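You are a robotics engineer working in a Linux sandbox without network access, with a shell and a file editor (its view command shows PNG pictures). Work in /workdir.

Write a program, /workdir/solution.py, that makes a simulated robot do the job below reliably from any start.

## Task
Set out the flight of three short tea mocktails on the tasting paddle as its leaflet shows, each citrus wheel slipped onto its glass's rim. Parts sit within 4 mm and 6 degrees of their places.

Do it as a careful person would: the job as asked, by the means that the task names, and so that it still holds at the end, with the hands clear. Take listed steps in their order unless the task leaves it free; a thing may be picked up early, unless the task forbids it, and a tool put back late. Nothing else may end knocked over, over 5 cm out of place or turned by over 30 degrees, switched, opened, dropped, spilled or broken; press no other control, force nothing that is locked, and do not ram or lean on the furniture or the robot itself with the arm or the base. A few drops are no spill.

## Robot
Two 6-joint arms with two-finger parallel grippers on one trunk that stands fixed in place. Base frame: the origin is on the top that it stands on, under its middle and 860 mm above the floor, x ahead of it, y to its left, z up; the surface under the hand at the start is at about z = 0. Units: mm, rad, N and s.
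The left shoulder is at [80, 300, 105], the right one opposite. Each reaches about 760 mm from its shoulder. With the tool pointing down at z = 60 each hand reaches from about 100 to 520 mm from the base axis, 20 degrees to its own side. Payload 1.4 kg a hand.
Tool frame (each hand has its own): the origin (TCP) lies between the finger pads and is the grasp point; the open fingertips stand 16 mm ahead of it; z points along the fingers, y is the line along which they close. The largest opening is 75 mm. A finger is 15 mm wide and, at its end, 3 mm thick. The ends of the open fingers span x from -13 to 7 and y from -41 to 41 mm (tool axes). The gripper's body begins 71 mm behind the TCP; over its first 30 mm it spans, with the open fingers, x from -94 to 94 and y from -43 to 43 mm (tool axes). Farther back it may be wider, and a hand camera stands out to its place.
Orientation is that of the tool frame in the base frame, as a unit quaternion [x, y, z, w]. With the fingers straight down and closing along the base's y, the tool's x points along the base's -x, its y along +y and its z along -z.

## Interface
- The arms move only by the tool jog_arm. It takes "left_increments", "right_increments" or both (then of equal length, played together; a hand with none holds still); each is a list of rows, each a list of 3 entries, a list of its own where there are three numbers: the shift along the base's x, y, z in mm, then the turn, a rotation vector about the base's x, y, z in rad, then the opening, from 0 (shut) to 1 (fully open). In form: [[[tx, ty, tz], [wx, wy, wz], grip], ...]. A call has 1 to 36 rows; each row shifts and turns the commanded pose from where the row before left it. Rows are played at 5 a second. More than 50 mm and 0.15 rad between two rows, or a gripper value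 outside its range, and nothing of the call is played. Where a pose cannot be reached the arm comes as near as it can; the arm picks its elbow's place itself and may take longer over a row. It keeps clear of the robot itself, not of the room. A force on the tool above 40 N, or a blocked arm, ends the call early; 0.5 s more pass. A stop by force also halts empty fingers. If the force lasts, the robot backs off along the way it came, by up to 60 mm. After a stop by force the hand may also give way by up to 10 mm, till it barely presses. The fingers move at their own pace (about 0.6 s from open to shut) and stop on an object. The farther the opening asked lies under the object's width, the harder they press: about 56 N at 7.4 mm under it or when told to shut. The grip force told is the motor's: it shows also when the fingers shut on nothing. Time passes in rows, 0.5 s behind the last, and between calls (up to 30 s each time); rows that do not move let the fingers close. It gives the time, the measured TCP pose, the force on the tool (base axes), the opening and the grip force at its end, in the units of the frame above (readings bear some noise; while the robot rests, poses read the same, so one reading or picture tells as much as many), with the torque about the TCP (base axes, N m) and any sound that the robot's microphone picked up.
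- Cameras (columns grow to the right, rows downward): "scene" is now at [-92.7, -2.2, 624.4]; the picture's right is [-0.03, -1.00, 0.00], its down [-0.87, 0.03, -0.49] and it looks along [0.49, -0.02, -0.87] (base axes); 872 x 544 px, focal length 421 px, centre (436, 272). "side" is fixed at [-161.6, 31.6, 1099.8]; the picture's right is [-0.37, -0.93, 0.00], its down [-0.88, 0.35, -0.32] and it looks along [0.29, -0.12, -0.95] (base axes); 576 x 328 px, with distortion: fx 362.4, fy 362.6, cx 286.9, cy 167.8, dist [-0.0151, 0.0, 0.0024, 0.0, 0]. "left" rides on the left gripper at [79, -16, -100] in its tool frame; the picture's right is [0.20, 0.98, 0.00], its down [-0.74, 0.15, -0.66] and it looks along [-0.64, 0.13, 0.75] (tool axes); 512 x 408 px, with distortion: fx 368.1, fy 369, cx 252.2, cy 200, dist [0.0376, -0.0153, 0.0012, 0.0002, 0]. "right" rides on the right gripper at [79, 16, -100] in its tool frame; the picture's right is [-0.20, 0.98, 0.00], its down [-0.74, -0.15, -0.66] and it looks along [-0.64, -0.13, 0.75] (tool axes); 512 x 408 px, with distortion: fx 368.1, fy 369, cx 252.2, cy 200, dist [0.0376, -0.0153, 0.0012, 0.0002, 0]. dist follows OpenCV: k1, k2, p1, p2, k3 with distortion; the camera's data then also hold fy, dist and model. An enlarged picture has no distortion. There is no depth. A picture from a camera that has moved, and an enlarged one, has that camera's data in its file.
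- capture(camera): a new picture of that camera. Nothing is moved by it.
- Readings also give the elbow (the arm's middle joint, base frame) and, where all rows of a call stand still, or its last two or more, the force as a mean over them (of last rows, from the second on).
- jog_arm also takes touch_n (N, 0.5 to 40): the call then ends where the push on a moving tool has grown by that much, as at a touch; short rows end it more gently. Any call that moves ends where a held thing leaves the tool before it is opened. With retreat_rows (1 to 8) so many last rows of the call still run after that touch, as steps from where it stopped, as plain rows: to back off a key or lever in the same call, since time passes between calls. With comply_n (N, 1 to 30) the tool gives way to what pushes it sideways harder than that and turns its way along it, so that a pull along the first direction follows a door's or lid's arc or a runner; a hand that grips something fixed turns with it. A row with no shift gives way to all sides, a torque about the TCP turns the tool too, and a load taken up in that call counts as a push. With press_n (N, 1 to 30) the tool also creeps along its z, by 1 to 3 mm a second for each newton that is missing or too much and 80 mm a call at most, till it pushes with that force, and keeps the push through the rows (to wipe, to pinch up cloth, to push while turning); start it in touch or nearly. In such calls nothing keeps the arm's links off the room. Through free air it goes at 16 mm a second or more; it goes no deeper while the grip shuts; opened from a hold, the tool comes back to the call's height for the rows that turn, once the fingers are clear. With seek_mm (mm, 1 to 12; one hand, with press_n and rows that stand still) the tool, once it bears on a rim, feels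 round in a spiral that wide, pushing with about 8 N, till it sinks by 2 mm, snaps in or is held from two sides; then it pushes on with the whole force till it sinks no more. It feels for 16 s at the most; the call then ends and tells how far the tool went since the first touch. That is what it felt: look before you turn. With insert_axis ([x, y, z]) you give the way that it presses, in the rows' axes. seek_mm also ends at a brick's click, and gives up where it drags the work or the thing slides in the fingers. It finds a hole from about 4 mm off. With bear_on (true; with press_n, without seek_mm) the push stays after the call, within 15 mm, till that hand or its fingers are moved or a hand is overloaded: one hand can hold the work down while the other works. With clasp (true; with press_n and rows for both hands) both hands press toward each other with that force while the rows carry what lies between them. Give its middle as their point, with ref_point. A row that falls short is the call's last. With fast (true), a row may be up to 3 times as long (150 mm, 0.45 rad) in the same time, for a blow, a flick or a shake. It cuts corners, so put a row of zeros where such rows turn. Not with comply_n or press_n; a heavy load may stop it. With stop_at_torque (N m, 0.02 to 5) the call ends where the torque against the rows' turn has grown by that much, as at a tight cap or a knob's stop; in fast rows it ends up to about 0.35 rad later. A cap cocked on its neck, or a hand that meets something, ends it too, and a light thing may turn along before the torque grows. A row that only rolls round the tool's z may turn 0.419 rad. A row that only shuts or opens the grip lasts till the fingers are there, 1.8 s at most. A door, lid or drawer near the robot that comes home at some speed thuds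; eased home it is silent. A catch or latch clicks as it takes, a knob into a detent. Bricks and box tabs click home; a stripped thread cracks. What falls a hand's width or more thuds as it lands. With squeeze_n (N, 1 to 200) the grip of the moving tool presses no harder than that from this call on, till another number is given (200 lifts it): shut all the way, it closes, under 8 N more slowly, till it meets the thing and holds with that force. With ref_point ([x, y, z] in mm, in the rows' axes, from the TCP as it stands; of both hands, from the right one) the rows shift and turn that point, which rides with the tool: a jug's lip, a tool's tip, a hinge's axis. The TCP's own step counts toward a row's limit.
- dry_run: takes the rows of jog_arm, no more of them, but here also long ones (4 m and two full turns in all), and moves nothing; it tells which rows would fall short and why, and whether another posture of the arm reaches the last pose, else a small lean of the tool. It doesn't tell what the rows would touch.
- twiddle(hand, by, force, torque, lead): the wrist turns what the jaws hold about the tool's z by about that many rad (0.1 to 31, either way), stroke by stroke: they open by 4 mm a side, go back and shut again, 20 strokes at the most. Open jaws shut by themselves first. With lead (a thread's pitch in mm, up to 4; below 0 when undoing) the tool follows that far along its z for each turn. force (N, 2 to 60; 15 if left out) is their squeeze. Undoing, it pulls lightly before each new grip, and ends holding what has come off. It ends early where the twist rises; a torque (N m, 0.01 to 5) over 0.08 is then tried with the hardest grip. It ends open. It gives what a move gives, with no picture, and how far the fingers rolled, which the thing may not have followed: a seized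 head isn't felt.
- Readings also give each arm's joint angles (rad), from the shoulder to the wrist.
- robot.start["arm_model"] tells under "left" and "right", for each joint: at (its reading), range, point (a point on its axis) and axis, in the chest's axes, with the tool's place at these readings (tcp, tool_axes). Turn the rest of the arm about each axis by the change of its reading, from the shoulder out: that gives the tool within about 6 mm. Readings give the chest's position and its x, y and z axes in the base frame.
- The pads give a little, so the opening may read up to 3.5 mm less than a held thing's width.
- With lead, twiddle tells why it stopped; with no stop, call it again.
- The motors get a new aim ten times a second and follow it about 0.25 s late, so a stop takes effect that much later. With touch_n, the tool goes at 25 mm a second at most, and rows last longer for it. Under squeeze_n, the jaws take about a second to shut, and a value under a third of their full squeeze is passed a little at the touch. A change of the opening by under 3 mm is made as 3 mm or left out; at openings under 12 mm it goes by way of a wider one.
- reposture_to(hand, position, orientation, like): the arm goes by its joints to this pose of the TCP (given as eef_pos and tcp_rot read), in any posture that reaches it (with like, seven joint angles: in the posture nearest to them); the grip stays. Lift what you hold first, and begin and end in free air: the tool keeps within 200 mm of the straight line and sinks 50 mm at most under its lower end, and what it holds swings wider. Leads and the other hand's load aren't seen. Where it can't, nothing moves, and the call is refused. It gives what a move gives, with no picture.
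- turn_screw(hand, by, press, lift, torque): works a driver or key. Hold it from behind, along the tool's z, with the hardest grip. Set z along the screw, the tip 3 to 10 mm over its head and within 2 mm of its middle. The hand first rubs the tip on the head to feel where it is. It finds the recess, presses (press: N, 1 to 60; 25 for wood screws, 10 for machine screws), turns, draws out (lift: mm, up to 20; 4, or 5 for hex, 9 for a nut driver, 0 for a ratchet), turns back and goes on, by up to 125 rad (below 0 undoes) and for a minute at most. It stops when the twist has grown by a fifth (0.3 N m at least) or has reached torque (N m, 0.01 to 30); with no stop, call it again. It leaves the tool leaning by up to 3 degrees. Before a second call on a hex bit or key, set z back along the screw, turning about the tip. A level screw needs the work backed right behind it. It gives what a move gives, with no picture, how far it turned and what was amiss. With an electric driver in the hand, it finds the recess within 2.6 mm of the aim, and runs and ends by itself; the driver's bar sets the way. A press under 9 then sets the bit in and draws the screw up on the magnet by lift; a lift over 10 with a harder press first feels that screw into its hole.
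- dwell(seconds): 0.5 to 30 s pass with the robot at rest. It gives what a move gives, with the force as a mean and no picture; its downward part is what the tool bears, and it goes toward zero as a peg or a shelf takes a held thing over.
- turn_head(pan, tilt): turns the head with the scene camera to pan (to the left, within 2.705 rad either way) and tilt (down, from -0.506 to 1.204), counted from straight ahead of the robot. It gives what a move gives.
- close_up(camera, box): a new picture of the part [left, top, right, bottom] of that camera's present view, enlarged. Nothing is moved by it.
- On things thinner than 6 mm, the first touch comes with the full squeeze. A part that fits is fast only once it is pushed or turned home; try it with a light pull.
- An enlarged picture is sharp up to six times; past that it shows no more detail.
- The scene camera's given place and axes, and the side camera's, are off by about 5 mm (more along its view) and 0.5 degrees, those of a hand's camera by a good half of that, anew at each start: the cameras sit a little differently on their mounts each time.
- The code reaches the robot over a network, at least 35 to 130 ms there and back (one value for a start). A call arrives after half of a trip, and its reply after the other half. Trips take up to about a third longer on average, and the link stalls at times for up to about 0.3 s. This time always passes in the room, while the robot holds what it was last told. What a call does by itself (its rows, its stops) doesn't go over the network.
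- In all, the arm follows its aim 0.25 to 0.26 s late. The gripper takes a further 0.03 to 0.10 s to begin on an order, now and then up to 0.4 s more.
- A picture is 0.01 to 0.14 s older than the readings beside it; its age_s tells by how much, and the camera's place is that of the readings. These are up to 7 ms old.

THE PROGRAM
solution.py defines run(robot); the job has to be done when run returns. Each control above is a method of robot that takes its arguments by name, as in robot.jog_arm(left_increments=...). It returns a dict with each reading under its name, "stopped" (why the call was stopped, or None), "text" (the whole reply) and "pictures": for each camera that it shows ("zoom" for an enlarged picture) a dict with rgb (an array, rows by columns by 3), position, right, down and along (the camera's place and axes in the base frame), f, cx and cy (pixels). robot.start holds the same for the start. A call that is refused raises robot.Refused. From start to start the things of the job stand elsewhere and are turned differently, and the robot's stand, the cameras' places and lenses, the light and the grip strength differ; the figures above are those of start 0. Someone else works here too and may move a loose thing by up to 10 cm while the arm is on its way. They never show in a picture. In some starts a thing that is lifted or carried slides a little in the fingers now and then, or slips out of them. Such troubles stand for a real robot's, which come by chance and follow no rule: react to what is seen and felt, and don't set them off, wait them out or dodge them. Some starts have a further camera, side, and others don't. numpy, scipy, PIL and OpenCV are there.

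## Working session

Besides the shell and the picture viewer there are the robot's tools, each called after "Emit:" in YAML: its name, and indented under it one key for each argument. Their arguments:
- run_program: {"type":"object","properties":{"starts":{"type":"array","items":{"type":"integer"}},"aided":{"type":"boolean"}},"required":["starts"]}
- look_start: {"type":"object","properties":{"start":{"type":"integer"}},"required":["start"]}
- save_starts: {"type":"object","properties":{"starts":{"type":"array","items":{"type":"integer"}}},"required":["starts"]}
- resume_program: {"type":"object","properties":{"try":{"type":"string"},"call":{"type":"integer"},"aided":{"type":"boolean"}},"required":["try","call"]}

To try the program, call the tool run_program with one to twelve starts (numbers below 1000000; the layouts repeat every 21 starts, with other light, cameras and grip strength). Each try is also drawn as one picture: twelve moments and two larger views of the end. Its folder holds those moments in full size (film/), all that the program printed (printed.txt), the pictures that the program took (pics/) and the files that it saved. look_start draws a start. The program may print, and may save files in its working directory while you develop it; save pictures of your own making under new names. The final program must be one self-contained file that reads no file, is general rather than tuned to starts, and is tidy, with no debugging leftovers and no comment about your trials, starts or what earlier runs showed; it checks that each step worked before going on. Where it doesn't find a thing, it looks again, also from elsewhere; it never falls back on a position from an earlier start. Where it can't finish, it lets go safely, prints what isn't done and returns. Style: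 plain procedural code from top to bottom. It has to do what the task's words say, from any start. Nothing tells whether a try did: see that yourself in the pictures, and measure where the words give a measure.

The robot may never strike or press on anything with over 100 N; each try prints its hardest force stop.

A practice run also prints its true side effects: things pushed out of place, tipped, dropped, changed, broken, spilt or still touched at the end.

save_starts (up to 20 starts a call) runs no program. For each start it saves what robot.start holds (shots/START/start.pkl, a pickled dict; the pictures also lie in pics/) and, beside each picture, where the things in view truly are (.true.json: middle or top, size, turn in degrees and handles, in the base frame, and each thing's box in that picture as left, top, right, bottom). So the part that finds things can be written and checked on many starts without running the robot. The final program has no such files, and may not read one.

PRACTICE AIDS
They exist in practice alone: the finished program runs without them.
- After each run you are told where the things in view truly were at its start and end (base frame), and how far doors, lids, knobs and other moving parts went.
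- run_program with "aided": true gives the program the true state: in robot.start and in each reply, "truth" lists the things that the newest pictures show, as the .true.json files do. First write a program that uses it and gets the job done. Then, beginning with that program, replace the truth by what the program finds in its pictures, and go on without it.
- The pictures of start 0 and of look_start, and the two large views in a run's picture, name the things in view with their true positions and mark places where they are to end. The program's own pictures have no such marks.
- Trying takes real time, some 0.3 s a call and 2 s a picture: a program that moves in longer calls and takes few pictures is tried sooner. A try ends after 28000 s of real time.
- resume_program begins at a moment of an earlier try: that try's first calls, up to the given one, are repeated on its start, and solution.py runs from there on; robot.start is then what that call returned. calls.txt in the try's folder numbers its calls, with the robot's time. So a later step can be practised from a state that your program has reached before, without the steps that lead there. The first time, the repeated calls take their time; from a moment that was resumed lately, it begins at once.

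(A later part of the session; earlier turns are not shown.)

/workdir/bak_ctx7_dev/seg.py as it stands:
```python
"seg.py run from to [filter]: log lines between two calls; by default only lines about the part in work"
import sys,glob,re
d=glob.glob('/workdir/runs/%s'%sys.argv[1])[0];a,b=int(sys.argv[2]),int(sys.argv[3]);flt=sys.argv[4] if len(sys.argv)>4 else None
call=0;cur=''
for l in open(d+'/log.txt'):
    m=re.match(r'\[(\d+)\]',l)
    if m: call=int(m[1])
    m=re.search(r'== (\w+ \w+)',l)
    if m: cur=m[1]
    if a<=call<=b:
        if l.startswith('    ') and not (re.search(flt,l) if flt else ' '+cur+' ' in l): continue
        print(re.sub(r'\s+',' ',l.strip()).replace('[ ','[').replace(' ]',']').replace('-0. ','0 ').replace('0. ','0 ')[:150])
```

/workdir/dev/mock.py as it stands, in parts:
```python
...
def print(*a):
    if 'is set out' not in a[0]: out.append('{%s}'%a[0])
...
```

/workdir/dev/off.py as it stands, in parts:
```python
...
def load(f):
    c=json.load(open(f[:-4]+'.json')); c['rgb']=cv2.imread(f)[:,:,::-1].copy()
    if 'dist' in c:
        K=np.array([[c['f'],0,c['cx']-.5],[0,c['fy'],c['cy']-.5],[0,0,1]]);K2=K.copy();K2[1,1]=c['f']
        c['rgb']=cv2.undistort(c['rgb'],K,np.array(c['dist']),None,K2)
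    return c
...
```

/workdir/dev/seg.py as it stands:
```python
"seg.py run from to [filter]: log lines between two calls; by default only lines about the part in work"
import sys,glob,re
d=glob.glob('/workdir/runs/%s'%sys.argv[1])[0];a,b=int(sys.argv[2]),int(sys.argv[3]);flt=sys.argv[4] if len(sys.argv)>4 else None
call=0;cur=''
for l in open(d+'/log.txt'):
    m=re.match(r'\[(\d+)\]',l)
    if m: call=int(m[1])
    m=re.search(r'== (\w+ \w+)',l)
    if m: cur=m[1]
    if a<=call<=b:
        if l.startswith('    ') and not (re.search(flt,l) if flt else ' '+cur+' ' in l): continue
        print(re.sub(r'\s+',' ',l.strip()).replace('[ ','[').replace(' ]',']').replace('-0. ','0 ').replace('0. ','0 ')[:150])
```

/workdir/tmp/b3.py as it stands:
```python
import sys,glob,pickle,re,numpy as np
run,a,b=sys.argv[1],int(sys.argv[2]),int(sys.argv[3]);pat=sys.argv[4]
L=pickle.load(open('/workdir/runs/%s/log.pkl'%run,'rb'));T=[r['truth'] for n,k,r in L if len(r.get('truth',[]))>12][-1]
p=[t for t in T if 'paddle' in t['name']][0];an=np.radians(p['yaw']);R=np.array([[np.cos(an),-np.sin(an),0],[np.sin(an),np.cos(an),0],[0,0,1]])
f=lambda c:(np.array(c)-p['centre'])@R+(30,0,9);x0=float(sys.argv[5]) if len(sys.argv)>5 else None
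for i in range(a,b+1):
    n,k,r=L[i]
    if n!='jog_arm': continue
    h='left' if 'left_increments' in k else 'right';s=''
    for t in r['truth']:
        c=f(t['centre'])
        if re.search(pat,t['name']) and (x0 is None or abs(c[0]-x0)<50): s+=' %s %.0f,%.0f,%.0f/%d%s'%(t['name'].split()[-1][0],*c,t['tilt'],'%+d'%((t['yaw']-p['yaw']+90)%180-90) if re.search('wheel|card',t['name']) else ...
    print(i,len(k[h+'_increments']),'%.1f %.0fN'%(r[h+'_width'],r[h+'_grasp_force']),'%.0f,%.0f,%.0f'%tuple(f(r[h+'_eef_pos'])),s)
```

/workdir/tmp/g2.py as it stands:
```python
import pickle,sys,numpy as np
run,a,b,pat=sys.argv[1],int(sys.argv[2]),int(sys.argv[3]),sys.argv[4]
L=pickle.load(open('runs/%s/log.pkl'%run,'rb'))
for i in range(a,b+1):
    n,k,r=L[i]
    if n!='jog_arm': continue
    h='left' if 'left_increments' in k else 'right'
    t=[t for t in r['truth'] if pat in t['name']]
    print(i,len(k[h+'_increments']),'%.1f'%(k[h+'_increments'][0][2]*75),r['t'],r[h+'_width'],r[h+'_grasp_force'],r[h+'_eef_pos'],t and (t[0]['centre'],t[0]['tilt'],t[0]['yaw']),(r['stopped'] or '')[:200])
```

Emit:
run_program:
  starts: [17,0,29,12,13,16]
  aided: true

```text
start 17: the program ran to its end; ended at 225 s after 122 calls; force stops 0; side effects: flight orange broken; picture: runs/025_start17/film.png
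truly, at the start (base frame, mm): tasting paddle middle [289.0, -25.0, 9.0], turned -88.0 degrees; small tulip glass middle [264.0, 445.0, 45.0], turned -172.0 degrees; ice ball middle [168.0, 294.0, 15.0], turned -95.0 degrees; orange wheel middle [374.0, -289.0, 27.0], turned -94.0 degrees; red mocktail flask middle [408.0, -427.0, 49.0], turned 149.0 degrees; red name card middle [459.0, -18.0, 26.0], turned -90.0 degrees; small tulip glass middle [313.0, 263.0, 45.0], turned 84.0 degrees; ice ball middle [383.0, 384.0, 15.0], turned 147.0 degrees; lemon wheel middle [258.0, -281.0, 27.0], turned -94.0 degrees; yellow mocktail flask middle [418.0, -196.0, 49.0], turned 153.0 degrees; yellow name card middle [459.0, -94.0, 26.0], turned -90.0 degrees; small tulip glass middle [149.0, 94.0, 45.0], turned 131.0 degrees; ice ball middle [445.0, 176.0, 15.0], turned -175.0 degrees; lime wheel middle [316.0, -285.0, 27.0], turned -94.0 degrees; green mocktail flask middle [232.0, -391.0, 49.0], turned 40.0 degrees; green name card middle [459.0, 58.0, 26.0], turned -90.0 degrees
truly, at the end (base frame, mm): tasting paddle middle [289.0, -25.0, 9.0], turned -88.0 degrees; small tulip glass middle [264.0, 445.0, 45.0], turned -172.0 degrees; ice ball middle [168.0, 294.0, 15.0], turned -95.0 degrees; orange wheel middle [374.0, -288.0, 27.0], turned -94.0 degrees; red mocktail flask middle [408.0, -427.0, 49.0], turned 149.0 degrees; red name card middle [459.0, -18.0, 26.0], turned -90.0 degrees; small tulip glass middle [313.0, 263.0, 45.0], turned 84.0 degrees; ice ball middle [383.0, 384.0, 15.0], turned 147.0 degrees; lemon wheel middle [258.0, -281.0, 27.0], turned -94.0 degrees; yellow mocktail flask middle [418.0, -196.0, 49.0], turned 153.0 degrees; yellow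 name card middle [459.0, -94.0, 26.0], turned -90.0 degrees; small tulip glass middle [149.0, 94.0, 45.0], turned 131.0 degrees; ice ball middle [445.0, 176.0, 15.0], turned -175.0 degrees; lime wheel middle [317.0, -285.0, 27.0], turned -93.0 degrees; green mocktail flask middle [232.0, -391.0, 49.0], turned 40.0 degrees; green name card middle [459.0, 58.0, 26.0], turned -90.0 degrees

start 0: the program ran to its end; ended at 266 s after 160 calls; force stops 0; side effects: flight lemon broken; flight lime broken; picture: runs/025_start0/film.png
truly, at the start (base frame, mm): tasting paddle middle [332.0, -9.0, 9.0], turned -92.0 degrees; small tulip glass middle [400.0, 229.0, 45.0], turned -12.0 degrees; ice ball middle [319.0, 243.0, 15.0], turned 102.0 degrees; orange wheel middle [335.0, -280.0, 27.0], turned -88.0 degrees; red mocktail flask middle [66.0, -104.0, 49.0], turned 22.0 degrees; red name card middle [460.0, 15.0, 26.0], turned -90.0 degrees; small tulip glass middle [317.0, 351.0, 45.0], turned -83.0 degrees; ice ball middle [382.0, 454.0, 15.0], turned -25.0 degrees; lemon wheel middle [219.0, -285.0, 27.0], turned -88.0 degrees; yellow mocktail flask middle [268.0, -449.0, 49.0], turned 3.0 degrees; yellow name card middle [459.0, -61.0, 26.0], turned -90.0 degrees; small tulip glass middle [398.0, 318.0, 45.0], turned -80.0 degrees; ice ball middle [107.0, 103.0, 15.0], turned 100.0 degrees; lime wheel middle [277.0, -283.0, 27.0], turned -88.0 degrees; green mocktail flask middle [446.0, -297.0, 49.0], turned 177.0 degrees; green name card middle [460.0, 91.0, 26.0], turned -90.0 degrees
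truly, at the end (base frame, mm): tasting paddle middle [332.0, -9.0, 9.0], turned -92.0 degrees; small tulip glass middle [400.0, 229.0, 45.0], turned -12.0 degrees; ice ball middle [319.0, 243.0, 15.0], turned 102.0 degrees; orange wheel middle [337.0, -281.0, 27.0], turned -88.0 degrees; red mocktail flask middle [66.0, -104.0, 49.0], turned 22.0 degrees; red name card middle [460.0, 15.0, 26.0], turned -90.0 degrees; small tulip glass middle [317.0, 351.0, 45.0], turned -83.0 degrees; ice ball middle [382.0, 454.0, 15.0], turned -25.0 degrees; lemon wheel middle [220.0, -285.0, 27.0], turned -88.0 degrees; yellow mocktail flask middle [268.0, -449.0, 49.0], turned 3.0 degrees; yellow name card middle [459.0, -61.0, 26.0], turned -90.0 degrees; small tulip glass middle [398.0, 318.0, 45.0], turned -80.0 degrees; ice ball middle [107.0, 103.0, 15.0], turned 100.0 degrees; lime wheel middle [279.0, -283.0, 27.0], turned -88.0 degrees; green mocktail flask middle [446.0, -297.0, 49.0], turned 177.0 degrees; green name card middle [460.0, 91.0, 26.0], turned -90.0 degrees

start 29: the program ran to its end; ended at 205 s after 119 calls; force stops 0; side effects: flight lemon broken; picture: runs/025_start29/film.png
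truly, at the start (base frame, mm): tasting paddle middle [331.0, -111.0, 9.0], turned -91.0 degrees; small tulip glass middle [447.0, 134.0, 45.0], turned -141.0 degrees; ice ball middle [86.0, -13.0, 15.0], turned 3.0 degrees; orange wheel middle [389.0, -399.0, 27.0], turned -83.0 degrees; red mocktail flask middle [164.0, -189.0, 49.0], turned 81.0 degrees; red name card middle [456.0, -163.0, 26.0], turned -91.0 degrees; small tulip glass middle [331.0, 316.0, 45.0], turned 88.0 degrees; ice ball middle [343.0, 249.0, 15.0], turned 146.0 degrees; lemon wheel middle [274.0, -414.0, 27.0], turned -83.0 degrees; yellow mocktail flask middle [201.0, -494.0, 49.0], turned -119.0 degrees; yellow name card middle [454.0, -239.0, 26.0], turned -91.0 degrees; small tulip glass middle [413.0, 262.0, 45.0], turned 170.0 degrees; ice ball middle [208.0, -70.0, 15.0], turned -111.0 degrees; lime wheel middle [331.0, -407.0, 27.0], turned -83.0 degrees; green mocktail flask middle [355.0, -528.0, 49.0], turned -2.0 degrees; green name card middle [458.0, -87.0, 26.0], turned -91.0 degrees
truly, at the end (base frame, mm): tasting paddle middle [331.0, -111.0, 9.0], turned -91.0 degrees; small tulip glass middle [447.0, 134.0, 45.0], turned -141.0 degrees; ice ball middle [86.0, -13.0, 15.0], turned 3.0 degrees; orange wheel middle [389.0, -399.0, 27.0], turned -84.0 degrees; red mocktail flask middle [164.0, -189.0, 49.0], turned 81.0 degrees; red name card middle [456.0, -163.0, 26.0], turned -91.0 degrees; small tulip glass middle [331.0, 316.0, 45.0], turned 88.0 degrees; ice ball middle [343.0, 249.0, 15.0], turned 146.0 degrees; lemon wheel middle [275.0, -413.0, 27.0], turned -82.0 degrees; yellow mocktail flask middle [201.0, -494.0, 49.0], turned -119.0 degrees; yellow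 name card middle [454.0, -239.0, 26.0], turned -91.0 degrees; small tulip glass middle [413.0, 262.0, 45.0], turned 170.0 degrees; ice ball middle [208.0, -70.0, 15.0], turned -111.0 degrees; lime wheel middle [331.0, -407.0, 27.0], turned -83.0 degrees; green mocktail flask middle [355.0, -528.0, 49.0], turned -2.0 degrees; green name card middle [458.0, -87.0, 26.0], turned -91.0 degrees

start 12: the program ran to its end; ended at 449 s after 156 calls; force stops 0; side effects: flight orange broken; picture: runs/025_start12/film.png
truly, at the start (base frame, mm): tasting paddle middle [304.0, -24.0, 9.0], turned -88.0 degrees; small tulip glass middle [150.0, 141.0, 45.0], turned -6.0 degrees; ice ball middle [450.0, 262.0, 15.0], turned 42.0 degrees; orange wheel middle [345.0, -264.0, 27.0], turned -90.0 degrees; red mocktail flask middle [432.0, -393.0, 49.0], turned 60.0 degrees; red name card middle [434.0, 23.0, 26.0], turned -93.0 degrees; small tulip glass middle [380.0, 426.0, 45.0], turned -93.0 degrees; ice ball middle [154.0, 23.0, 15.0], turned 135.0 degrees; lemon wheel middle [229.0, -265.0, 27.0], turned -90.0 degrees; yellow mocktail flask middle [442.0, -233.0, 49.0], turned 61.0 degrees; yellow name card middle [430.0, -53.0, 26.0], turned -93.0 degrees; small tulip glass middle [360.0, 300.0, 45.0], turned 23.0 degrees; ice ball middle [125.0, 217.0, 15.0], turned 81.0 degrees; lime wheel middle [287.0, -264.0, 27.0], turned -90.0 degrees; green mocktail flask middle [367.0, -356.0, 49.0], turned 80.0 degrees; green name card middle [438.0, 99.0, 26.0], turned -93.0 degrees
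truly, at the end (base frame, mm): tasting paddle middle [304.0, -24.0, 9.0], turned -88.0 degrees; small tulip glass middle [150.0, 141.0, 45.0], turned -6.0 degrees; ice ball middle [450.0, 262.0, 15.0], turned 42.0 degrees; orange wheel middle [347.0, -265.0, 27.0], turned -89.0 degrees; red mocktail flask middle [432.0, -393.0, 49.0], turned 60.0 degrees; red name card middle [434.0, 23.0, 26.0], turned -93.0 degrees; small tulip glass middle [380.0, 426.0, 45.0], turned -93.0 degrees; ice ball middle [154.0, 23.0, 15.0], turned 135.0 degrees; lemon wheel middle [229.0, -265.0, 27.0], turned -90.0 degrees; yellow mocktail flask middle [442.0, -233.0, 49.0], turned 61.0 degrees; yellow name card middle [430.0, -53.0, 26.0], turned -93.0 degrees; small tulip glass middle [370.0, 232.0, 45.0], turned 23.0 degrees; ice ball middle [125.0, 217.0, 15.0], turned 81.0 degrees; lime wheel middle [288.0, -265.0, 27.0], turned -90.0 degrees; green mocktail flask middle [367.0, -356.0, 49.0], turned 80.0 degrees; green name card middle [438.0, 99.0, 26.0], turned -93.0 degrees

start 13: the program ran to its end; ended at 209 s after 121 calls; force stops 0; side effects: flight orange broken; flight lime broken; picture: runs/025_start13/film.png
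truly, at the start (base frame, mm): tasting paddle middle [298.0, -55.0, 9.0], turned -93.0 degrees; small tulip glass middle [367.0, 204.0, 45.0], turned -33.0 degrees; ice ball middle [138.0, 32.0, 15.0], turned -41.0 degrees; orange wheel middle [353.0, -292.0, 27.0], turned -91.0 degrees; red mocktail flask middle [312.0, -425.0, 49.0], turned -5.0 degrees; red name card middle [437.0, -33.0, 26.0], turned -86.0 degrees; small tulip glass middle [215.0, 395.0, 45.0], turned -154.0 degrees; lemon wheel middle [237.0, -290.0, 27.0], turned -91.0 degrees; yellow mocktail flask middle [454.0, -201.0, 49.0], turned 91.0 degrees; yellow name card middle [442.0, -109.0, 26.0], turned -86.0 degrees; small tulip glass middle [310.0, 305.0, 45.0], turned 118.0 degrees; ice ball middle [110.0, 93.0, 15.0], turned -171.0 degrees; lime wheel middle [295.0, -291.0, 27.0], turned -91.0 degrees; green mocktail flask middle [162.0, -332.0, 49.0], turned 141.0 degrees; green name card middle [431.0, 43.0, 26.0], turned -86.0 degrees; garnish rail middle [295.0, -291.0, 16.0], turned -1.0 degrees
truly, at the end (base frame, mm): tasting paddle middle [298.0, -55.0, 9.0], turned -93.0 degrees; small tulip glass middle [367.0, 204.0, 45.0], turned -33.0 degrees; ice ball middle [138.0, 32.0, 15.0], turned -41.0 degrees; orange wheel middle [355.0, -292.0, 27.0], turned -91.0 degrees; red mocktail flask middle [312.0, -425.0, 49.0], turned -5.0 degrees; red name card middle [437.0, -33.0, 26.0], turned -86.0 degrees; small tulip glass middle [215.0, 395.0, 45.0], turned -154.0 degrees; ice ball middle [144.0, 332.0, 15.0], turned 2.0 degrees; lemon wheel middle [237.0, -290.0, 27.0], turned -91.0 degrees; yellow mocktail flask middle [454.0, -201.0, 49.0], turned 91.0 degrees; yellow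 name card middle [442.0, -109.0, 26.0], turned -86.0 degrees; small tulip glass middle [310.0, 305.0, 45.0], turned 118.0 degrees; ice ball middle [110.0, 93.0, 15.0], turned -171.0 degrees; lime wheel middle [296.0, -290.0, 27.0], turned -90.0 degrees; green mocktail flask middle [162.0, -332.0, 49.0], turned 141.0 degrees; green name card middle [431.0, 43.0, 26.0], turned -86.0 degrees

start 16: the program ran to its end; ended at 231 s after 132 calls; force stops 0; side effects: none; picture: runs/025_start16/film.png
truly, at the start (base frame, mm): tasting paddle middle [321.0, -106.0, 9.0], turned -93.0 degrees; small tulip glass middle [442.0, 278.0, 45.0], turned -20.0 degrees; ice ball middle [360.0, 234.0, 15.0], turned 102.0 degrees; orange wheel middle [461.0, -373.0, 27.0], turned -90.0 degrees; red mocktail flask middle [270.0, -485.0, 49.0], turned 144.0 degrees; red name card middle [449.0, -125.0, 26.0], turned -89.0 degrees; small tulip glass middle [99.0, 32.0, 45.0], turned 81.0 degrees; ice ball middle [188.0, -27.0, 15.0], turned 175.0 degrees; lemon wheel middle [345.0, -373.0, 27.0], turned -90.0 degrees; yellow mocktail flask middle [402.0, -460.0, 49.0], turned -102.0 degrees; yellow name card middle [451.0, -201.0, 26.0], turned -89.0 degrees; small tulip glass middle [349.0, 156.0, 45.0], turned -131.0 degrees; ice ball middle [456.0, 60.0, 15.0], turned 45.0 degrees; lime wheel middle [403.0, -373.0, 27.0], turned -90.0 degrees; green mocktail flask middle [191.0, -174.0, 49.0], turned 23.0 degrees; green name card middle [447.0, -49.0, 26.0], turned -89.0 degrees
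truly, at the end (base frame, mm): tasting paddle middle [321.0, -106.0, 9.0], turned -93.0 degrees; small tulip glass middle [442.0, 278.0, 45.0], turned -20.0 degrees; ice ball middle [360.0, 234.0, 15.0], turned 102.0 degrees; orange wheel middle [462.0, -373.0, 27.0], turned -90.0 degrees; red mocktail flask middle [270.0, -485.0, 49.0], turned 144.0 degrees; red name card middle [449.0, -125.0, 26.0], turned -89.0 degrees; small tulip glass middle [99.0, 32.0, 45.0], turned 81.0 degrees; ice ball middle [188.0, -27.0, 15.0], turned 175.0 degrees; lemon wheel middle [345.0, -373.0, 27.0], turned -90.0 degrees; yellow mocktail flask middle [402.0, -460.0, 49.0], turned -102.0 degrees; yellow name card middle [451.0, -201.0, 26.0], turned -89.0 degrees; small tulip glass middle [349.0, 156.0, 45.0], turned -131.0 degrees; ice ball middle [456.0, 60.0, 15.0], turned 45.0 degrees; lime wheel middle [403.0, -373.0, 27.0], turned -90.0 degrees; green mocktail flask middle [191.0, -174.0, 49.0], turned 23.0 degrees; green name card middle [447.0, -49.0, 26.0], turned -89.0 degrees
```

```bash
cd /workdir; for s in 17 0 29 12 13 16; do echo "--- $s"; grep -E "EXP|held up|not where|stopped|SOUND|Error" runs/025_start$s/log.txt | cut -c1-190 | sed 's/EXP //; s/open //' ; done
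```

```text
--- 17
[67] [0] 5  25.7>3.8/6(2.7) 25.8>4.0/4(2.7) 26.0>3.4/6(2.9) 26.3>2.9/8(2.9) 25.9>2.8/8(2.7) 25.7>2.8/8(2.8) 25.7>2.8/8(2.7)
[80] the orange wheel is not where it was
[113] [18, 13, 9, 5] 200  25.7>3.4/38(2.9) 26.3>5.2/0(2.3) 26.2>4.8/0(2.1) 25.8>5.0/0(2.1) 26.2>4.3/0(2.7) 26.3>5.5/0(2.0) 25.4>5.2/0(2.6)
--- 0
[66] [18, 13, 9, 4.4] 200  26.3>4.9/0(2.9)! 25.9>4.3/4(2.9) 26.3>4.4/0(2.7) 26.4>4.3/3(2.8) 26.3>5.1/0(3.0) 26.1>4.3/0(2.2) 26.3>4.2/4(3.0)
[108] [0] 2  26.1>3.2/6(2.7) 26.3>2.7/6(2.8) 25.7>2.7/6(2.8) 25.7>2.7/6(3.0) 25.7>2.9/6(2.9) 25.7>2.7/6(2.7) 25.7>2.7/6(2.9)
[151] [0] 9  25.7>3.2/12(2.7) 26.3>2.6/12(3.5) 25.6>2.6/12(2.7) 25.6>2.6/12(2.9) 25.6>2.6/11(2.9) 25.6>2.6/12(2.9) 25.6>2.6/13(2.9)
--- 29
[64] [18, 13, 9, 3.6] 200  26.2>5.2/14(2.6) 26.2>5.6/10(2.7) 26.6>3.8/3(2.6)! 25.9>3.8/4(2.2) 25.9>3.8/2(2.3) 25.9>3.8/2(2.1) 25.9>3.8/1(2.2)
[106] [3] 3  25.9>2.1/52(2.7)! 25.9>2.8/4(2.6) 25.9>2.8/2(2.4) 25.9>3.8/0(2.5) 25.5>3.1/0(2.5) 25.9>2.8/2(2.4) 25.9>3.8/0(2.5)
[119] the lemon wheel is not where it was
--- 12
[102] [0] 2  25.8>2.8/7(3.2) 25.8>2.8/6(2.8) 25.8>2.8/7(2.8) 25.8>2.8/6(2.8) 25.8>2.8/6(2.8) 25.8>2.8/7(2.8) 25.8>2.8/6(2.8)
[115] the orange wheel is not where it was
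[148] [18, 13, 9, 3.6] 200  25.8>2.3/47(2.3)! 26.2>3.7/0(2.8) 25.5>3.9/0(3.0) 25.8>3.2/0(2.2) 26.2>3.5/0(2.8) 26.5>3.0/2(3.1) 26.0>3.2/1(2.8)
--- 13
[66] [3] 3  26.2>5.7/6(2.5) 25.5>3.8/0(2.6)! 25.8>3.4/0(2.7) 26.2>3.0/1(2.6) 25.8>3.8/0(2.6) 25.8>3.4/0(2.6) 25.5>3.0/2(2.6)
[79] the orange wheel is not where it was
[112] [0] 5  25.8>5.3/9(2.8) 26.6>5.7/4(2.6) 25.8>2.7/6(3.1) 25.8>2.7/6(3.1) 25.8>2.7/9(2.8) 25.8>2.7/9(2.8) 25.8>2.7/6(3.3)
--- 16
[65] [5] 5  25.6>5.6/12(2.6) 26.4>5.6/5(2.6) 25.6>5.6/13(2.7) 26.4>5.2/0(2.4) 26.4>4.8/2(2.7) 25.6>4.8/0(2.6) 25.6>4.8/0(2.6)
[80] the lemon wheel is not where it was
[123] [18, 13, 9, 4.4] 200  25.6>3.2/40(2.5)! 26.0>4.0/0(2.3) 26.0>5.2/0(2.6) 26.0>4.4/0(2.3) 25.6>4.0/0(2.8) 26.0>3.6/0(2.0) 25.6>4.8/0(3.0)
```

```bash
cd /workdir
cat > tmp/w1.py <<'E'
import sys,glob,pickle,re,numpy as np
for d in sorted(glob.glob('/workdir/runs/%s*'%sys.argv[1]),key=lambda d:int(d.split('start')[1])):
    L=pickle.load(open(d+'/log.pkl','rb'));T=[r['truth'] for n,k,r in L if len(r.get('truth',[]))>12]
    p=[t for t in T[-1] if 'paddle' in t['name']][0];an=np.radians(p['yaw']);R=np.array([[np.cos(an),-np.sin(an),0],[np.sin(an),np.cos(an),0],[0,0,1]])
    f=lambda c:(np.array(c)-p['centre'])@R+(30,0,9);out=[]
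    for l in open(d+'/log.txt'):
        m=re.match(r'\[(\d+)\]\s+release (\w+ wheel)',l)
        if m:
            i=int(m[1]);s=''
            for j in (i,i+1,i+14):
                t=[t for t in L[min(j,len(L)-1)][2].get('truth',[]) if t['name']==m[2]]
                if t: t=t[0];c=f(t['centre']);s+=' %.0f,%.0f/%d%+d'%((c[0]+50)%100-50,c[1]+17.7,t['tilt'],(t['yaw']-p['yaw']+90)%180-90)
            out.append(s)
    print(d.split('start')[1],' |'.join(out))
E
python3 tmp/w1.py 023
```

```text
1  30,-2/16+0 28,-2/13-2 28,-2/13-2 | 29,-1/14+0 27,-1/13-1 27,-1/13-1 | 29,-1/15+0 28,-1/13-2 28,-1/13-2
11  30,-1/13+0 28,-1/13+1 28,-1/13+1 | 28,-0/14+0 26,-0/9+3 26,-0/9+3 | 29,2/14+1 28,2/13+2 28,2/13+2
12  27,0/12+1 27,0/13+2 27,0/13+2 | 27,1/14-1 26,-0/13+1 26,-0/13+1 | 28,-1/14+0 27,-1/14+2 27,-1/14+2
13  30,-3/12+1 29,-3/13-1 29,-3/13-1 | 29,-1/14+0 27,-1/14-2 27,-1/14-2 | 29,-0/14+1 27,1/20-1 27,1/20-1
14  29,-2/8+0 28,-1/13-1 28,-1/13-1 | 29,-1/15+1 28,0/14-1 28,0/14-1 | 30,-0/14+2 29,-0/13+0 29,-0/13+0
15  29,-0/18+1 27,0/13+3 27,0/13+3 | 29,-1/16-1 28,-1/13-1 28,-1/13-1 | 28,1/14+0 27,1/13-1 27,1/13-1
16  28,0/13+0 27,0/13-2 27,0/13-2 | 28,-0/14+0 27,-0/14-1 27,-0/14-1 | 28,-2/14+0 28,-3/14+0 28,-3/14+0
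17  27,0/13+0 26,0/13+1 26,0/13+1 | 27,-2/16-1 26,-2/13-1 26,-2/13-1 | 26,1/16-2 26,1/13-2 26,1/13-2 | 28,0/15+0 27,0/19-3 27,0/19-3
18  29,1/14+1 28,1/13+1 28,1/13+1 | 30,-2/16+0 28,-2/15+1 28,-2/15+1 | 28,-1/15+1 26,0/13+0 26,0/13+0
19  30,-1/18+1 27,-1/14+4 27,-1/14+4 | 28,-0/14+0 28,-0/13-2 28,-0/13-2 | 27,-1/14+0 26,-1/13+0 26,-1/13+0
28  30,-0/15+0 28,-0/13+1 28,-0/13+1 | 30,1/16-1 28,1/13+1 28,1/13+1 | 30,-0/15+0 28,-1/13-4 28,-1/13-4
29  29,1/12+2 28,2/13+0 28,2/13+0 | 29,-1/15+0 27,-1/19+1 27,-1/18+1 | 29,-1/14+1 28,-1/14-5 28,-1/14-5
```

```bash
cd /workdir; export OMP_NUM_THREADS=1 OPENBLAS_NUM_THREADS=1; python3 tmp/b3.py 023_start14 944 958 'red card' | cut -c1-100; python3 dev/seg.py 023_start14 945 958 'red card'; grep -n "red card" runs/023_start14/log.txt | tail -4 | cut -c1-150; python3 tmp/g2.py 023_start13 140 153 'yellow mock' | cut -c1-120; python3 - <<'E'
import pickle
L=pickle.load(open('/workdir/runs/023_start14/log.pkl','rb'))
n,k,r=[x for x in L if x[0]=='close_up'][5];print(r['text'][:300],list(r.keys()),r['pictures']['zoom'].keys())
import numpy as np
prev=None
for i,(n,k,r) in enumerate(L[940:],940):
    t=[t for t in r.get('truth',[]) if t['name']=='red name card']
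    if t and t[0]['tilt']!=prev: prev=t[0]['tilt'];print(i,n,t[0]['tilt'],t[0]['centre'])
E
```

```text
944 1 1.2 23N -69,-66,60 
945 1 1.2 22N -69,-66,59 
948 3 6.4 0N -68,-67,58 
949 1 6.4 0N -66,-69,62 
950 1 6.4 0N -67,-68,63 
951 1 6.4 0N -66,-68,67 
952 1 6.4 0N -66,-68,71 
953 1 6.4 0N -65,-68,76 
954 1 6.4 0N -64,-68,79 
955 1 6.4 0N -63,-68,84 
956 1 6.4 0N -63,-68,88 
[945] glide 0.2 1.0 in 10
r red card NO? 0.16/12 [0.2 0.1 0 0 0 -0.] err [-3.2 -2.1 -0.9] tilt 2/1.4
s red card 0.89/14 [0.3 -0.1 0.4 0 0.3 0.1] err [-3. -1.6 -0.4] tilt 2/1.3
[947] release red card [-0.1 0.1 0.6 1.3 0 -0.] grip [22.3 0 32.7]
[956] glide -0.3 1.3 in 8
r red card 0.35/27 [0 -0.1 0 3. -0.1 -0.8] err [-2.9 -1.8 -0.1] tilt 7/4.0
s red card 0.87/15 [0 0 0.3 0 0.9 0.] err [-2.8 -1.4 0.3] tilt 7/4.1
[958] sits red card True [0 -0.2 0.3 4. 0.8 -0.8]
[958] == yellow card 1 right 20.3 tilt 10 t None
672:    s red card  0.87/15 [ 0.  -0.   0.3  0.   0.9  0. ] err [-2.8 -1.4  0.3] tilt 7/4.1
673:[958]   sits red card True [ 0.  -0.2  0.3  4.   0.8 -0.8]
844:    s red card  0.89/15 [-0.1  0.   0.   0.   0.  -0. ] err [-3.1 -2.   0.3] tilt 7/4.1
845:[1189]   sits red card True [-0.  -0.1  0.4  4.   0.8 -0.8]
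140 1 0.0 206.6 36.9 27.4 [454.5, -202.0, 55.2] ([454.0, -202.0, 62.0], 0, 91.0) 
141 4 0.0 208.0 36.9 27.1 [454.3, -202.1, 55.4] ([454.0, -202.0, 62.0], 0, 91.0) 
143 19 0.0 210.7 16.3 27.3 [454.2, -200.6, 111.9] ([462.0, -204.0, 49.0], 3, 79.0) stopped in row 4 (right hand): the he
144 4 0.0 212.0 16.3 26.8 [454.2, -200.6, 111.9] ([462.0, -204.0, 49.0], 3, 79.0) 
146 1 0.0 213.9 0.0 0.0 [456.6, -200.8, 117.6] ([476.0, -210.0, 49.0], 0, 165.0) stopped in row 1 (right hand): the held
147 23 0.0 219.3 0.0 0.1 [343.2, -28.3, 77.8] ([476.0, -210.0, 49.0], 0, 165.0) 
150 4 0.0 221.8 0.0 0.1 [343.6, -27.9, 77.6] ([476.0, -210.0, 49.0], 0, 165.0) 
152 4 0.0 223.6 0.0 0.1 [343.6, -27.9, 77.5] ([476.0, -210.0, 49.0], 0, 165.0) 
1.01 times; it has an f, cx and cy of its own ['stopped', 'text', '1.01 times; it has an f, cx and cy of its own', 'truth', 'pictures'] dict_keys(['position', 'right', 'down', 'along', 'f', 'cx', 'cy', 'age_s'])
940 jog_arm 1 [333.0, -243.0, 36.0]
943 jog_arm 2 [333.0, -243.0, 32.0]
948 jog_arm 0 [333.0, -242.0, 28.0]
949 jog_arm 7 [334.0, -243.0, 28.0]
```

```bash
cd /workdir; export OMP_NUM_THREADS=1 OPENBLAS_NUM_THREADS=1; python3 dev/seg.py 023_start11 15 40 'paddle' | grep -v find; echo; python3 dev/seg.py 023_start12 15 36 'paddle'| grep -v find; echo;  python3 dev/seg.py 023_start1 106 112 '.'; echo; python3 dev/seg.py 023_start1 1040 1066 'card|paddle'; echo; python3 dev/seg.py 023_start15 724 734 'wheel|glass'
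```

```text
[15] travel left [234. 52.5 164.] miss [1.6 -1.9 -1.]
s paddle 0.20/287 [0 0 0 0 0 0.] err [-2.4 -0.8 0.] tilt 0/0.0
l paddle 0.34/326 [0.2 0 0.3 0.4 0 0.] err [-2.6 -0.7 0.] tilt 0/0.0
[18] travel left [348.9 317.5 160.3] miss [-0.2 2.8 0.7]
s paddle 0.22/412 [0 0 0 0 0 0.] err [-2.6 -0.7 0.] tilt 0/0.0
l paddle 0.44/364 [-1.4 -0.1 1.1 -0.3 -0.1 -0.1] err [-2.7 -0.3 0.] tilt 0/0.0
[22] travel left [-79.4 497.6 228.5] miss [2.6 -3.4 0.6]
[24] travel right [217.2 -46.5 166.1] miss [-1.6 -1.1 1.1]
s paddle 0.19/327 [0 0 0 0 0 -0.] err [-2.7 -0.3 0.] tilt 0/0.0
r paddle 0.29/342 [3.8 13.5 5.5 0.3 0.7 -3.6] err [-2.5 -0.6 0.] tilt 0/0.0
[27] travel right [175.4 -17.6 168.1] miss [1. 0.6 0.4]
s paddle NO 0.18/240 [0 0 0 0 0 0.] err [-2.5 -0.6 0.] tilt 0/0.0
[29] Trying again: the paddle is not where it was.
[29] survey ['paddle']
[31] travel right [-85.7 -512.8 225.7] miss [2.3 1.4 -1.3]
s paddle 0.32/411 [1.9 0.7 0 0 0 1.6] err [-2.4 -0.9 0.] tilt 0/0.0
[40] travel right [216.3 -47.6 165.9] miss [-2.7 -2. 0.9]
s paddle 0.19/328 [0 -0.1 0 0 0 0.] err [-2.5 -0.8 0.] tilt 0/0.0
r paddle 0.37/319 [0.1 0.2 0.6 -0.2 0.1 -0.3] err [-2.4 -0.7 0.] tilt 0/0.0

[21] travel right [-85.3 -512.1 230.4] miss [3.8 0.8 0.4]
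[22] travel left [257.1 75.9 166.5] miss [-0.2 2. 1.5]
s paddle 0.20/403 [0.3 0.1 -0.3 0 0 -0.] err [6.4 7.9 0.] tilt 0/0.0
l paddle 0.35/330 [9.1 -13.1 1.7 -1.7 -0.7 -1.] err [6.3 6.9 0.] tilt 0/0.0
[25] travel left [195.1 29.3 166.5] miss [1.7 -1.2 -0.1]
s paddle NO 0.17/250 [0 0 0 0 0 -0.] err [6.3 6.9 0.] tilt 0/0.0
[27] Trying again: the paddle is not where it was.
[27] survey ['paddle', 'red flask']
[29] travel left [-95.4 512.6 227.8] miss [0.7 -2.1 -0.9]
s paddle 0.32/412 [3.2 2.5 0 0 0 1.8] err [5.3 6.9 0.] tilt 0/0.0

[108] travel right [128.5 -423.5 148.2] miss [-1.4 1.7 2.9]
s lemon wheel NO 0.14/58 [0.1 -0.1 0.1 0 0 -0.2] err [-2.2 1.2 0.5] tilt 0/0.0
s lime wheel 0.48/58 [0 0.1 0 0 0 -0.2] err [-1.8 1.3 0.5] tilt 0/0.0
r yellow flask 0.38/143 [-0.2 -0.7 -0.1 -0.1 0.3 0.] err [-0.9 2.2 -0.5] tilt 0/0.0
[110] Trying again: the lemon wheel is not where it was.
[110] survey ['lemon wheel']
[111] travel right [-81.6 -511.4 224.4] miss [0.3 1.5 0.8]
s paddle 0.35/382 [0 0 0 0 0 0.] err [-2.6 0.2 -0.] tilt 0/0.0
s paddle 0.38/382 [0 0 0 0 0 0.] err [-2.7 0.1 -0.] tilt 0/0.0
s paddle 0.37/241 [0 0 0 0 0 0.] err [-2.7 0.1 -0.] tilt 0/0.0
s black tray 0.43/76 [0 0.1 0 0 0 -0.]
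s black tray 0.60/24 [0 0 0 0 0 -0.]
s black tray 0.49/76 [0 0 0 0 0 0.]
s yellow flask 0.40/88 [-1. 0.1 0 0 0 -0.] err [-1.9 2.2 -0.5] tilt 0/0.0
s green flask 0.39/31 [0.1 -0.1 0 0 0 0.1] err [-3.1 2.4 -0.5] tilt 0/0.0
s green flask 0.37/161 [0 0 0 0 0 -0.1] err [-3.2 2.3 -0.5] tilt 0/0.0
s glass 5 0.47/188 [0 0 0 0 0 0.] err [-1.3 -0.4 -0.] tilt 0/0.0
s glass 5 0.48/75 [0 0 0 0 0 0.] err [-1.3 -0.3 -0.] tilt 0/0.0
s glass 5 0.47/188 [0 0 0 0 0 0.1] err [-1.3 -0.3 -0.] tilt 0/0.0
s glass 6 0.42/191 [0 0 0 0 0 -0.] err [-0.3 -0.3 0.] tilt 0/0.0
s glass 6 0.43/191 [0 0 0 0 0 -0.1] err [-0.3 -0.3 0.] tilt 0/0.0
s glass 7 0.48/197 [0 0 -0.1 0 0 0.] err [-1.3 -0.6 -0.] tilt 0/0.0
s glass 7 0.47/197 [0 0 -0.1 0 0 0.] err [-1.4 -0.6 -0.] tilt 0/0.0
s glass 7 0.54/197 [0 0 -0.1 0 0 0.] err [-1.5 -0.6 -0.] tilt 0/0.0
s red card 0.45/65 [0 0 0 0 0 0.1] err [-2.4 -0.7 -0.] tilt 0/0.0
s red card 0.50/65 [0 0 0 0 0 -0.1] err [-2.4 -0.7 -0.] tilt 0/0.0
s red card 0.39/65 [0 -0.1 0 0 0 -0.] err [-2.5 -0.7 -0.] tilt 0/0.0
s yellow card 0.39/65 [0 0 0 0 0 0.3] err [-1.2 -0.2 0.] tilt 0/0.0
s yellow card 0.41/65 [0 0 0 0 0 0.] err [-1.2 -0.1 -0.] tilt 0/0.0
s yellow card 0.35/42 [0 0 0 0 0 -0.] err [-1.2 -0.2 -0.] tilt 0/0.0
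s green card 0.48/65 [0.1 -0.1 0 0 0 0.1] err [-1.3 -0.8 -0.] tilt 0/0.0
s green card 0.41/65 [0.1 0 0 0 0 0.1] err [-1.2 -0.9 -0.] tilt 0/0.0
s green card 0.42/65 [0 0 0 0 0 0.1] err [-1.2 -0.9 -0.] tilt 0/0.0
s lime wheel 0.46/58 [0 0.1 0 0 0 -0.1] err [-2.1 1.4 0.5] tilt 0/0.0
s lime wheel 0.52/58 [0 0 0 0 0 -0.1] err [-2.1 1.5 0.5] tilt 0/0.0
s orange wheel 0.33/138 [0 0 0 0 0 0.] err [-3.3 1.7 0.5] tilt 0/0.0
s orange wheel 0.32/138 [0 0 0 0 0 -0.1] err [-3.3 1.7 0.5] tilt 0/0.0
s ball 14 0.57/40 [0 0 0 0 0 0.] err [-1.9 0.3 0.] tilt 0/0.0
s ball 14 0.55/40 [0 0 0 0 0 0.] err [-1.9 0.3 0.] tilt 0/0.0
s ball 14 0.59/40 [0 0 0 0 0 0.] err [-1.9 0.3 0.] tilt 0/0.0
s ball 15 0.58/40 [0 0 0 0 0 0.1] err [-1.7 0.5 -0.] tilt 0/0.0
s ball 15 0.58/40 [0 0 0 0 0 0.] err [-1.7 0.5 -0.] tilt 0/0.0
s ball 15 0.62/40 [0 0 0 0 0 0.1] err [-1.7 0.5 -0.] tilt 0/0.0
s ball 16 0.61/40 [0 0 0 0 0 0.1] err [-1.5 0 -0.] tilt 0/0.0
s ball 16 0.64/40 [0 0 0 0 0 -0.1] err [-1.5 0.1 -0.] tilt 0/0.0
s lemon wheel 0.51/58 [1. 1.1 0 0 0 4.4] err [-2.4 1.5 0.5] tilt 0/0.0

[1053] glide -1.1 0.3 in 14
l paddle 0.42/105 [0.2 -0.2 -0.1 0 0 -0.] err [-3.1 -1.1 -0.] tilt 0/0.0
s paddle 0.42/70 [0 0 0 0 0 -0.] err [-3.1 -1.2 -0.] tilt 0/0.0
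l red card 0.44/43 [0 -0.1 0.1 0 -0.1 -0.1] err [-1.8 -0.8 -0.] tilt 1/1.4
s red card 0.58/68 [-0.4 -0.1 -0.2 -0.1 0.1 0.1] err [-1.9 -0.4 -0.2] tilt 1/1.3
[1055] WIDE red card True 0.44 0.58 0.69 0.56 0.72 0.43 [-0.5 -0.1 -3.7 -0.6 0.3 0.1] err [-1.6 -0.3 -4.] tilt 1/0.9
[1062] glide -0.2 0.4 in 7
l paddle 0.46/102 [-0.5 -0.8 -1. -0.2 0.1 -0.] err [-3.1 -1.1 -0.] tilt 0/0.0
s paddle 0.46/68 [0 0 0 0 0 -0.] err [-3.1 -1.3 -0.] tilt 0/0.0
l red card 0.48/21 [0.2 -0.1 0.1 -0.2 -0.2 0.1] err [-2. -1.9 -3.5] tilt 1/0.7
s red card 0.76/46 [-0.5 -0.1 2.9 -0.3 -0.3 0.1] err [-2. -1.3 -0.6] tilt 1/0.3
[1064] Trying again: the red card did not go in.
l red card 0.71/21 [0.4 -0.1 0.2 0.2 -0.2 -0.2] err [-2.2 -1.5 -0.5] tilt 1/0.5

[724] glide -0.4 0.6 in 4
r glass 7 0.38/98 [-0.3 -0.4 0.2 0 0 0.] err [-2.2 -1.9 -0.] tilt 0/0.0
s glass 7 0.60/134 [0 0 0 0 0 0.] err [-2.2 -1.9 -0.] tilt 0/0.0
r orange wheel 0.47/34 [0 0 0 0 0 -0.] err [-0.8 -1.5 0.1] tilt 15/13.3
s orange wheel 0.44/126 [-0.4 0.2 0.1 0 0.1 0.] err [-1. -2. 0.1] tilt 15/13.2
[730] glide 20.2 3.3 in 4
r glass 7 0.36/98 [0.4 -0.9 -0.5 -0.1 -0.1 0.] err [-2.2 -1.9 -0.] tilt 0/0.0
s glass 7 0.62/132 [0 0 0 0 0 0.] err [-2.2 -1.9 -0.] tilt 0/0.0
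r orange wheel 0.47/34 [0 0 0 -0.1 -0.1 -0.1] err [-1.1 -0.7 0.1] tilt 16/14.0
s orange wheel 0.50/125 [-0.9 0.2 0.5 0.2 1.3 0.1] err [-1.3 -1.7 0.3] tilt 16/12.7
[732] Trying again: the orange wheel did not go in.
r orange wheel 0.41/36 [-0.8 -0.3 -0.7 0 1.1 -0.4] err [-1. -2.6 -0.9] tilt 16/11.6
```

```bash
cd /workdir; for k in wheel card; do for d in runs/023_start*; do echo -n "$(basename $d | sed 's/023_start//') "; grep "sits .* $k" $d/log.txt | sed 's/.*\(True\|False\) \[/\1 /; s/\]//' | awk '{printf "%s%.0f,%.0f,%.0f ",($1=="False")?"!":"",$5,$6,$7}'; echo; done; done; python3 dev/seg.py 023_start17 829 841 'lemon'
```

```text
1 1,2,-3 0,3,-0 -0,-2,-1 1,2,-2 -1,3,-2 -0,-2,-1 
11 -0,0,1 -1,0,3 1,-0,2 -2,3,2 -1,0,3 1,-0,2 
12 -1,-1,1 -1,-1,2 -1,2,2 -1,-2,3 -1,-1,2 -1,3,2 
13 2,3,-0 1,1,-3 0,3,-1 2,3,-0 1,1,-3 0,2,-1 
14 -1,-3,-2 3,2,-1 -1,1,-1 -1,-2,-2 3,3,-1 -1,1,-1 
15 -0,3,2 1,1,1 1,2,-1 -0,3,2 1,1,1 1,3,-1 
16 3,1,-2 1,-1,0 -1,-2,0 1,3,-2 1,-2,0 -1,-2,0 
17 -0,4,2 !7,-1,-3 1,2,1 5,2,-3 -0,4,2 1,4,-2 2,4,-4 
18 2,-1,-0 -0,3,2 0,2,0 2,-1,-0 -0,3,2 0,2,0 
19 -1,4,3 1,-1,-2 -0,0,-0 -1,4,3 1,-1,-2 -0,0,-0 
28 -0,-1,1 1,2,2 1,2,-3 -0,-1,1 0,2,2 1,4,-4 
29 3,2,-0 -1,2,2 2,1,-3 3,2,-0 -1,2,2 2,3,-5 
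1 -1,-0,-0 -1,1,0 -1,0,-0 -1,-0,-0 -1,1,0 -1,0,-0 
11 -1,2,1 -1,-1,-0 1,0,-0 -1,2,1 -1,-1,-0 1,0,-0 
12 -0,-1,-0 -0,0,-0 -0,-0,-0 -0,-1,-0 -0,0,-0 -0,-0,-0 
13 0,1,1 0,-1,1 2,-1,-0 0,1,1 0,-1,1 2,-1,-0 
14 4,1,-1 !6,0,0 -0,0,0 -0,-3,2 4,1,-1 -0,0,-0 -0,-3,2 
15 1,1,0 -0,-0,-0 -1,-0,0 1,1,0 -0,-0,-0 -1,0,0 
16 0,2,2 1,-0,-0 -0,1,1 2,0,0 1,-0,-0 -0,1,0 
17 -0,0,0 -1,-1,-0 -0,-0,-1 -0,0,0 -1,-0,-0 -0,-0,-1 
18 -0,-0,-0 0,2,2 0,-0,0 -0,0,0 0,2,1 -0,-0,-0 
19 3,-0,-0 -0,0,0 0,0,0 1,-0,-0 0,0,0 0,0,0 
28 -1,0,0 0,2,2 -0,-0,-0 -1,0,-0 0,2,1 -0,-0,-0 
29 -0,0,-0 0,4,2 2,-0,-0 -0,0,-0 1,-0,-1 2,-0,-0 
[829] release lemon wheel [-1.5 -0.8 -0.3 -0.5 0.4 -179.9] grip [0.6 0.8 6.2]
[838] glide 0.2 0.6 in 8
r lemon wheel 0.36/62 [-0.5 0.5 0.4 -7.1 -0.2 -2.9] err [-1.4 8.8 0.6] tilt 13/15.7
s lemon wheel 0.33/173 [-0.1 0 0 0.2 2.5 0.1] err [-1.4 8.7 0.6] tilt 13/13.4
[840] sits lemon wheel False [0.6 -0.6 0.3 6.8 -1.3 -3.]
[840] The lemon wheel does not sit right; setting it again.
[840] == lemon wheel 1 left 5.5 tilt 24 t None
```

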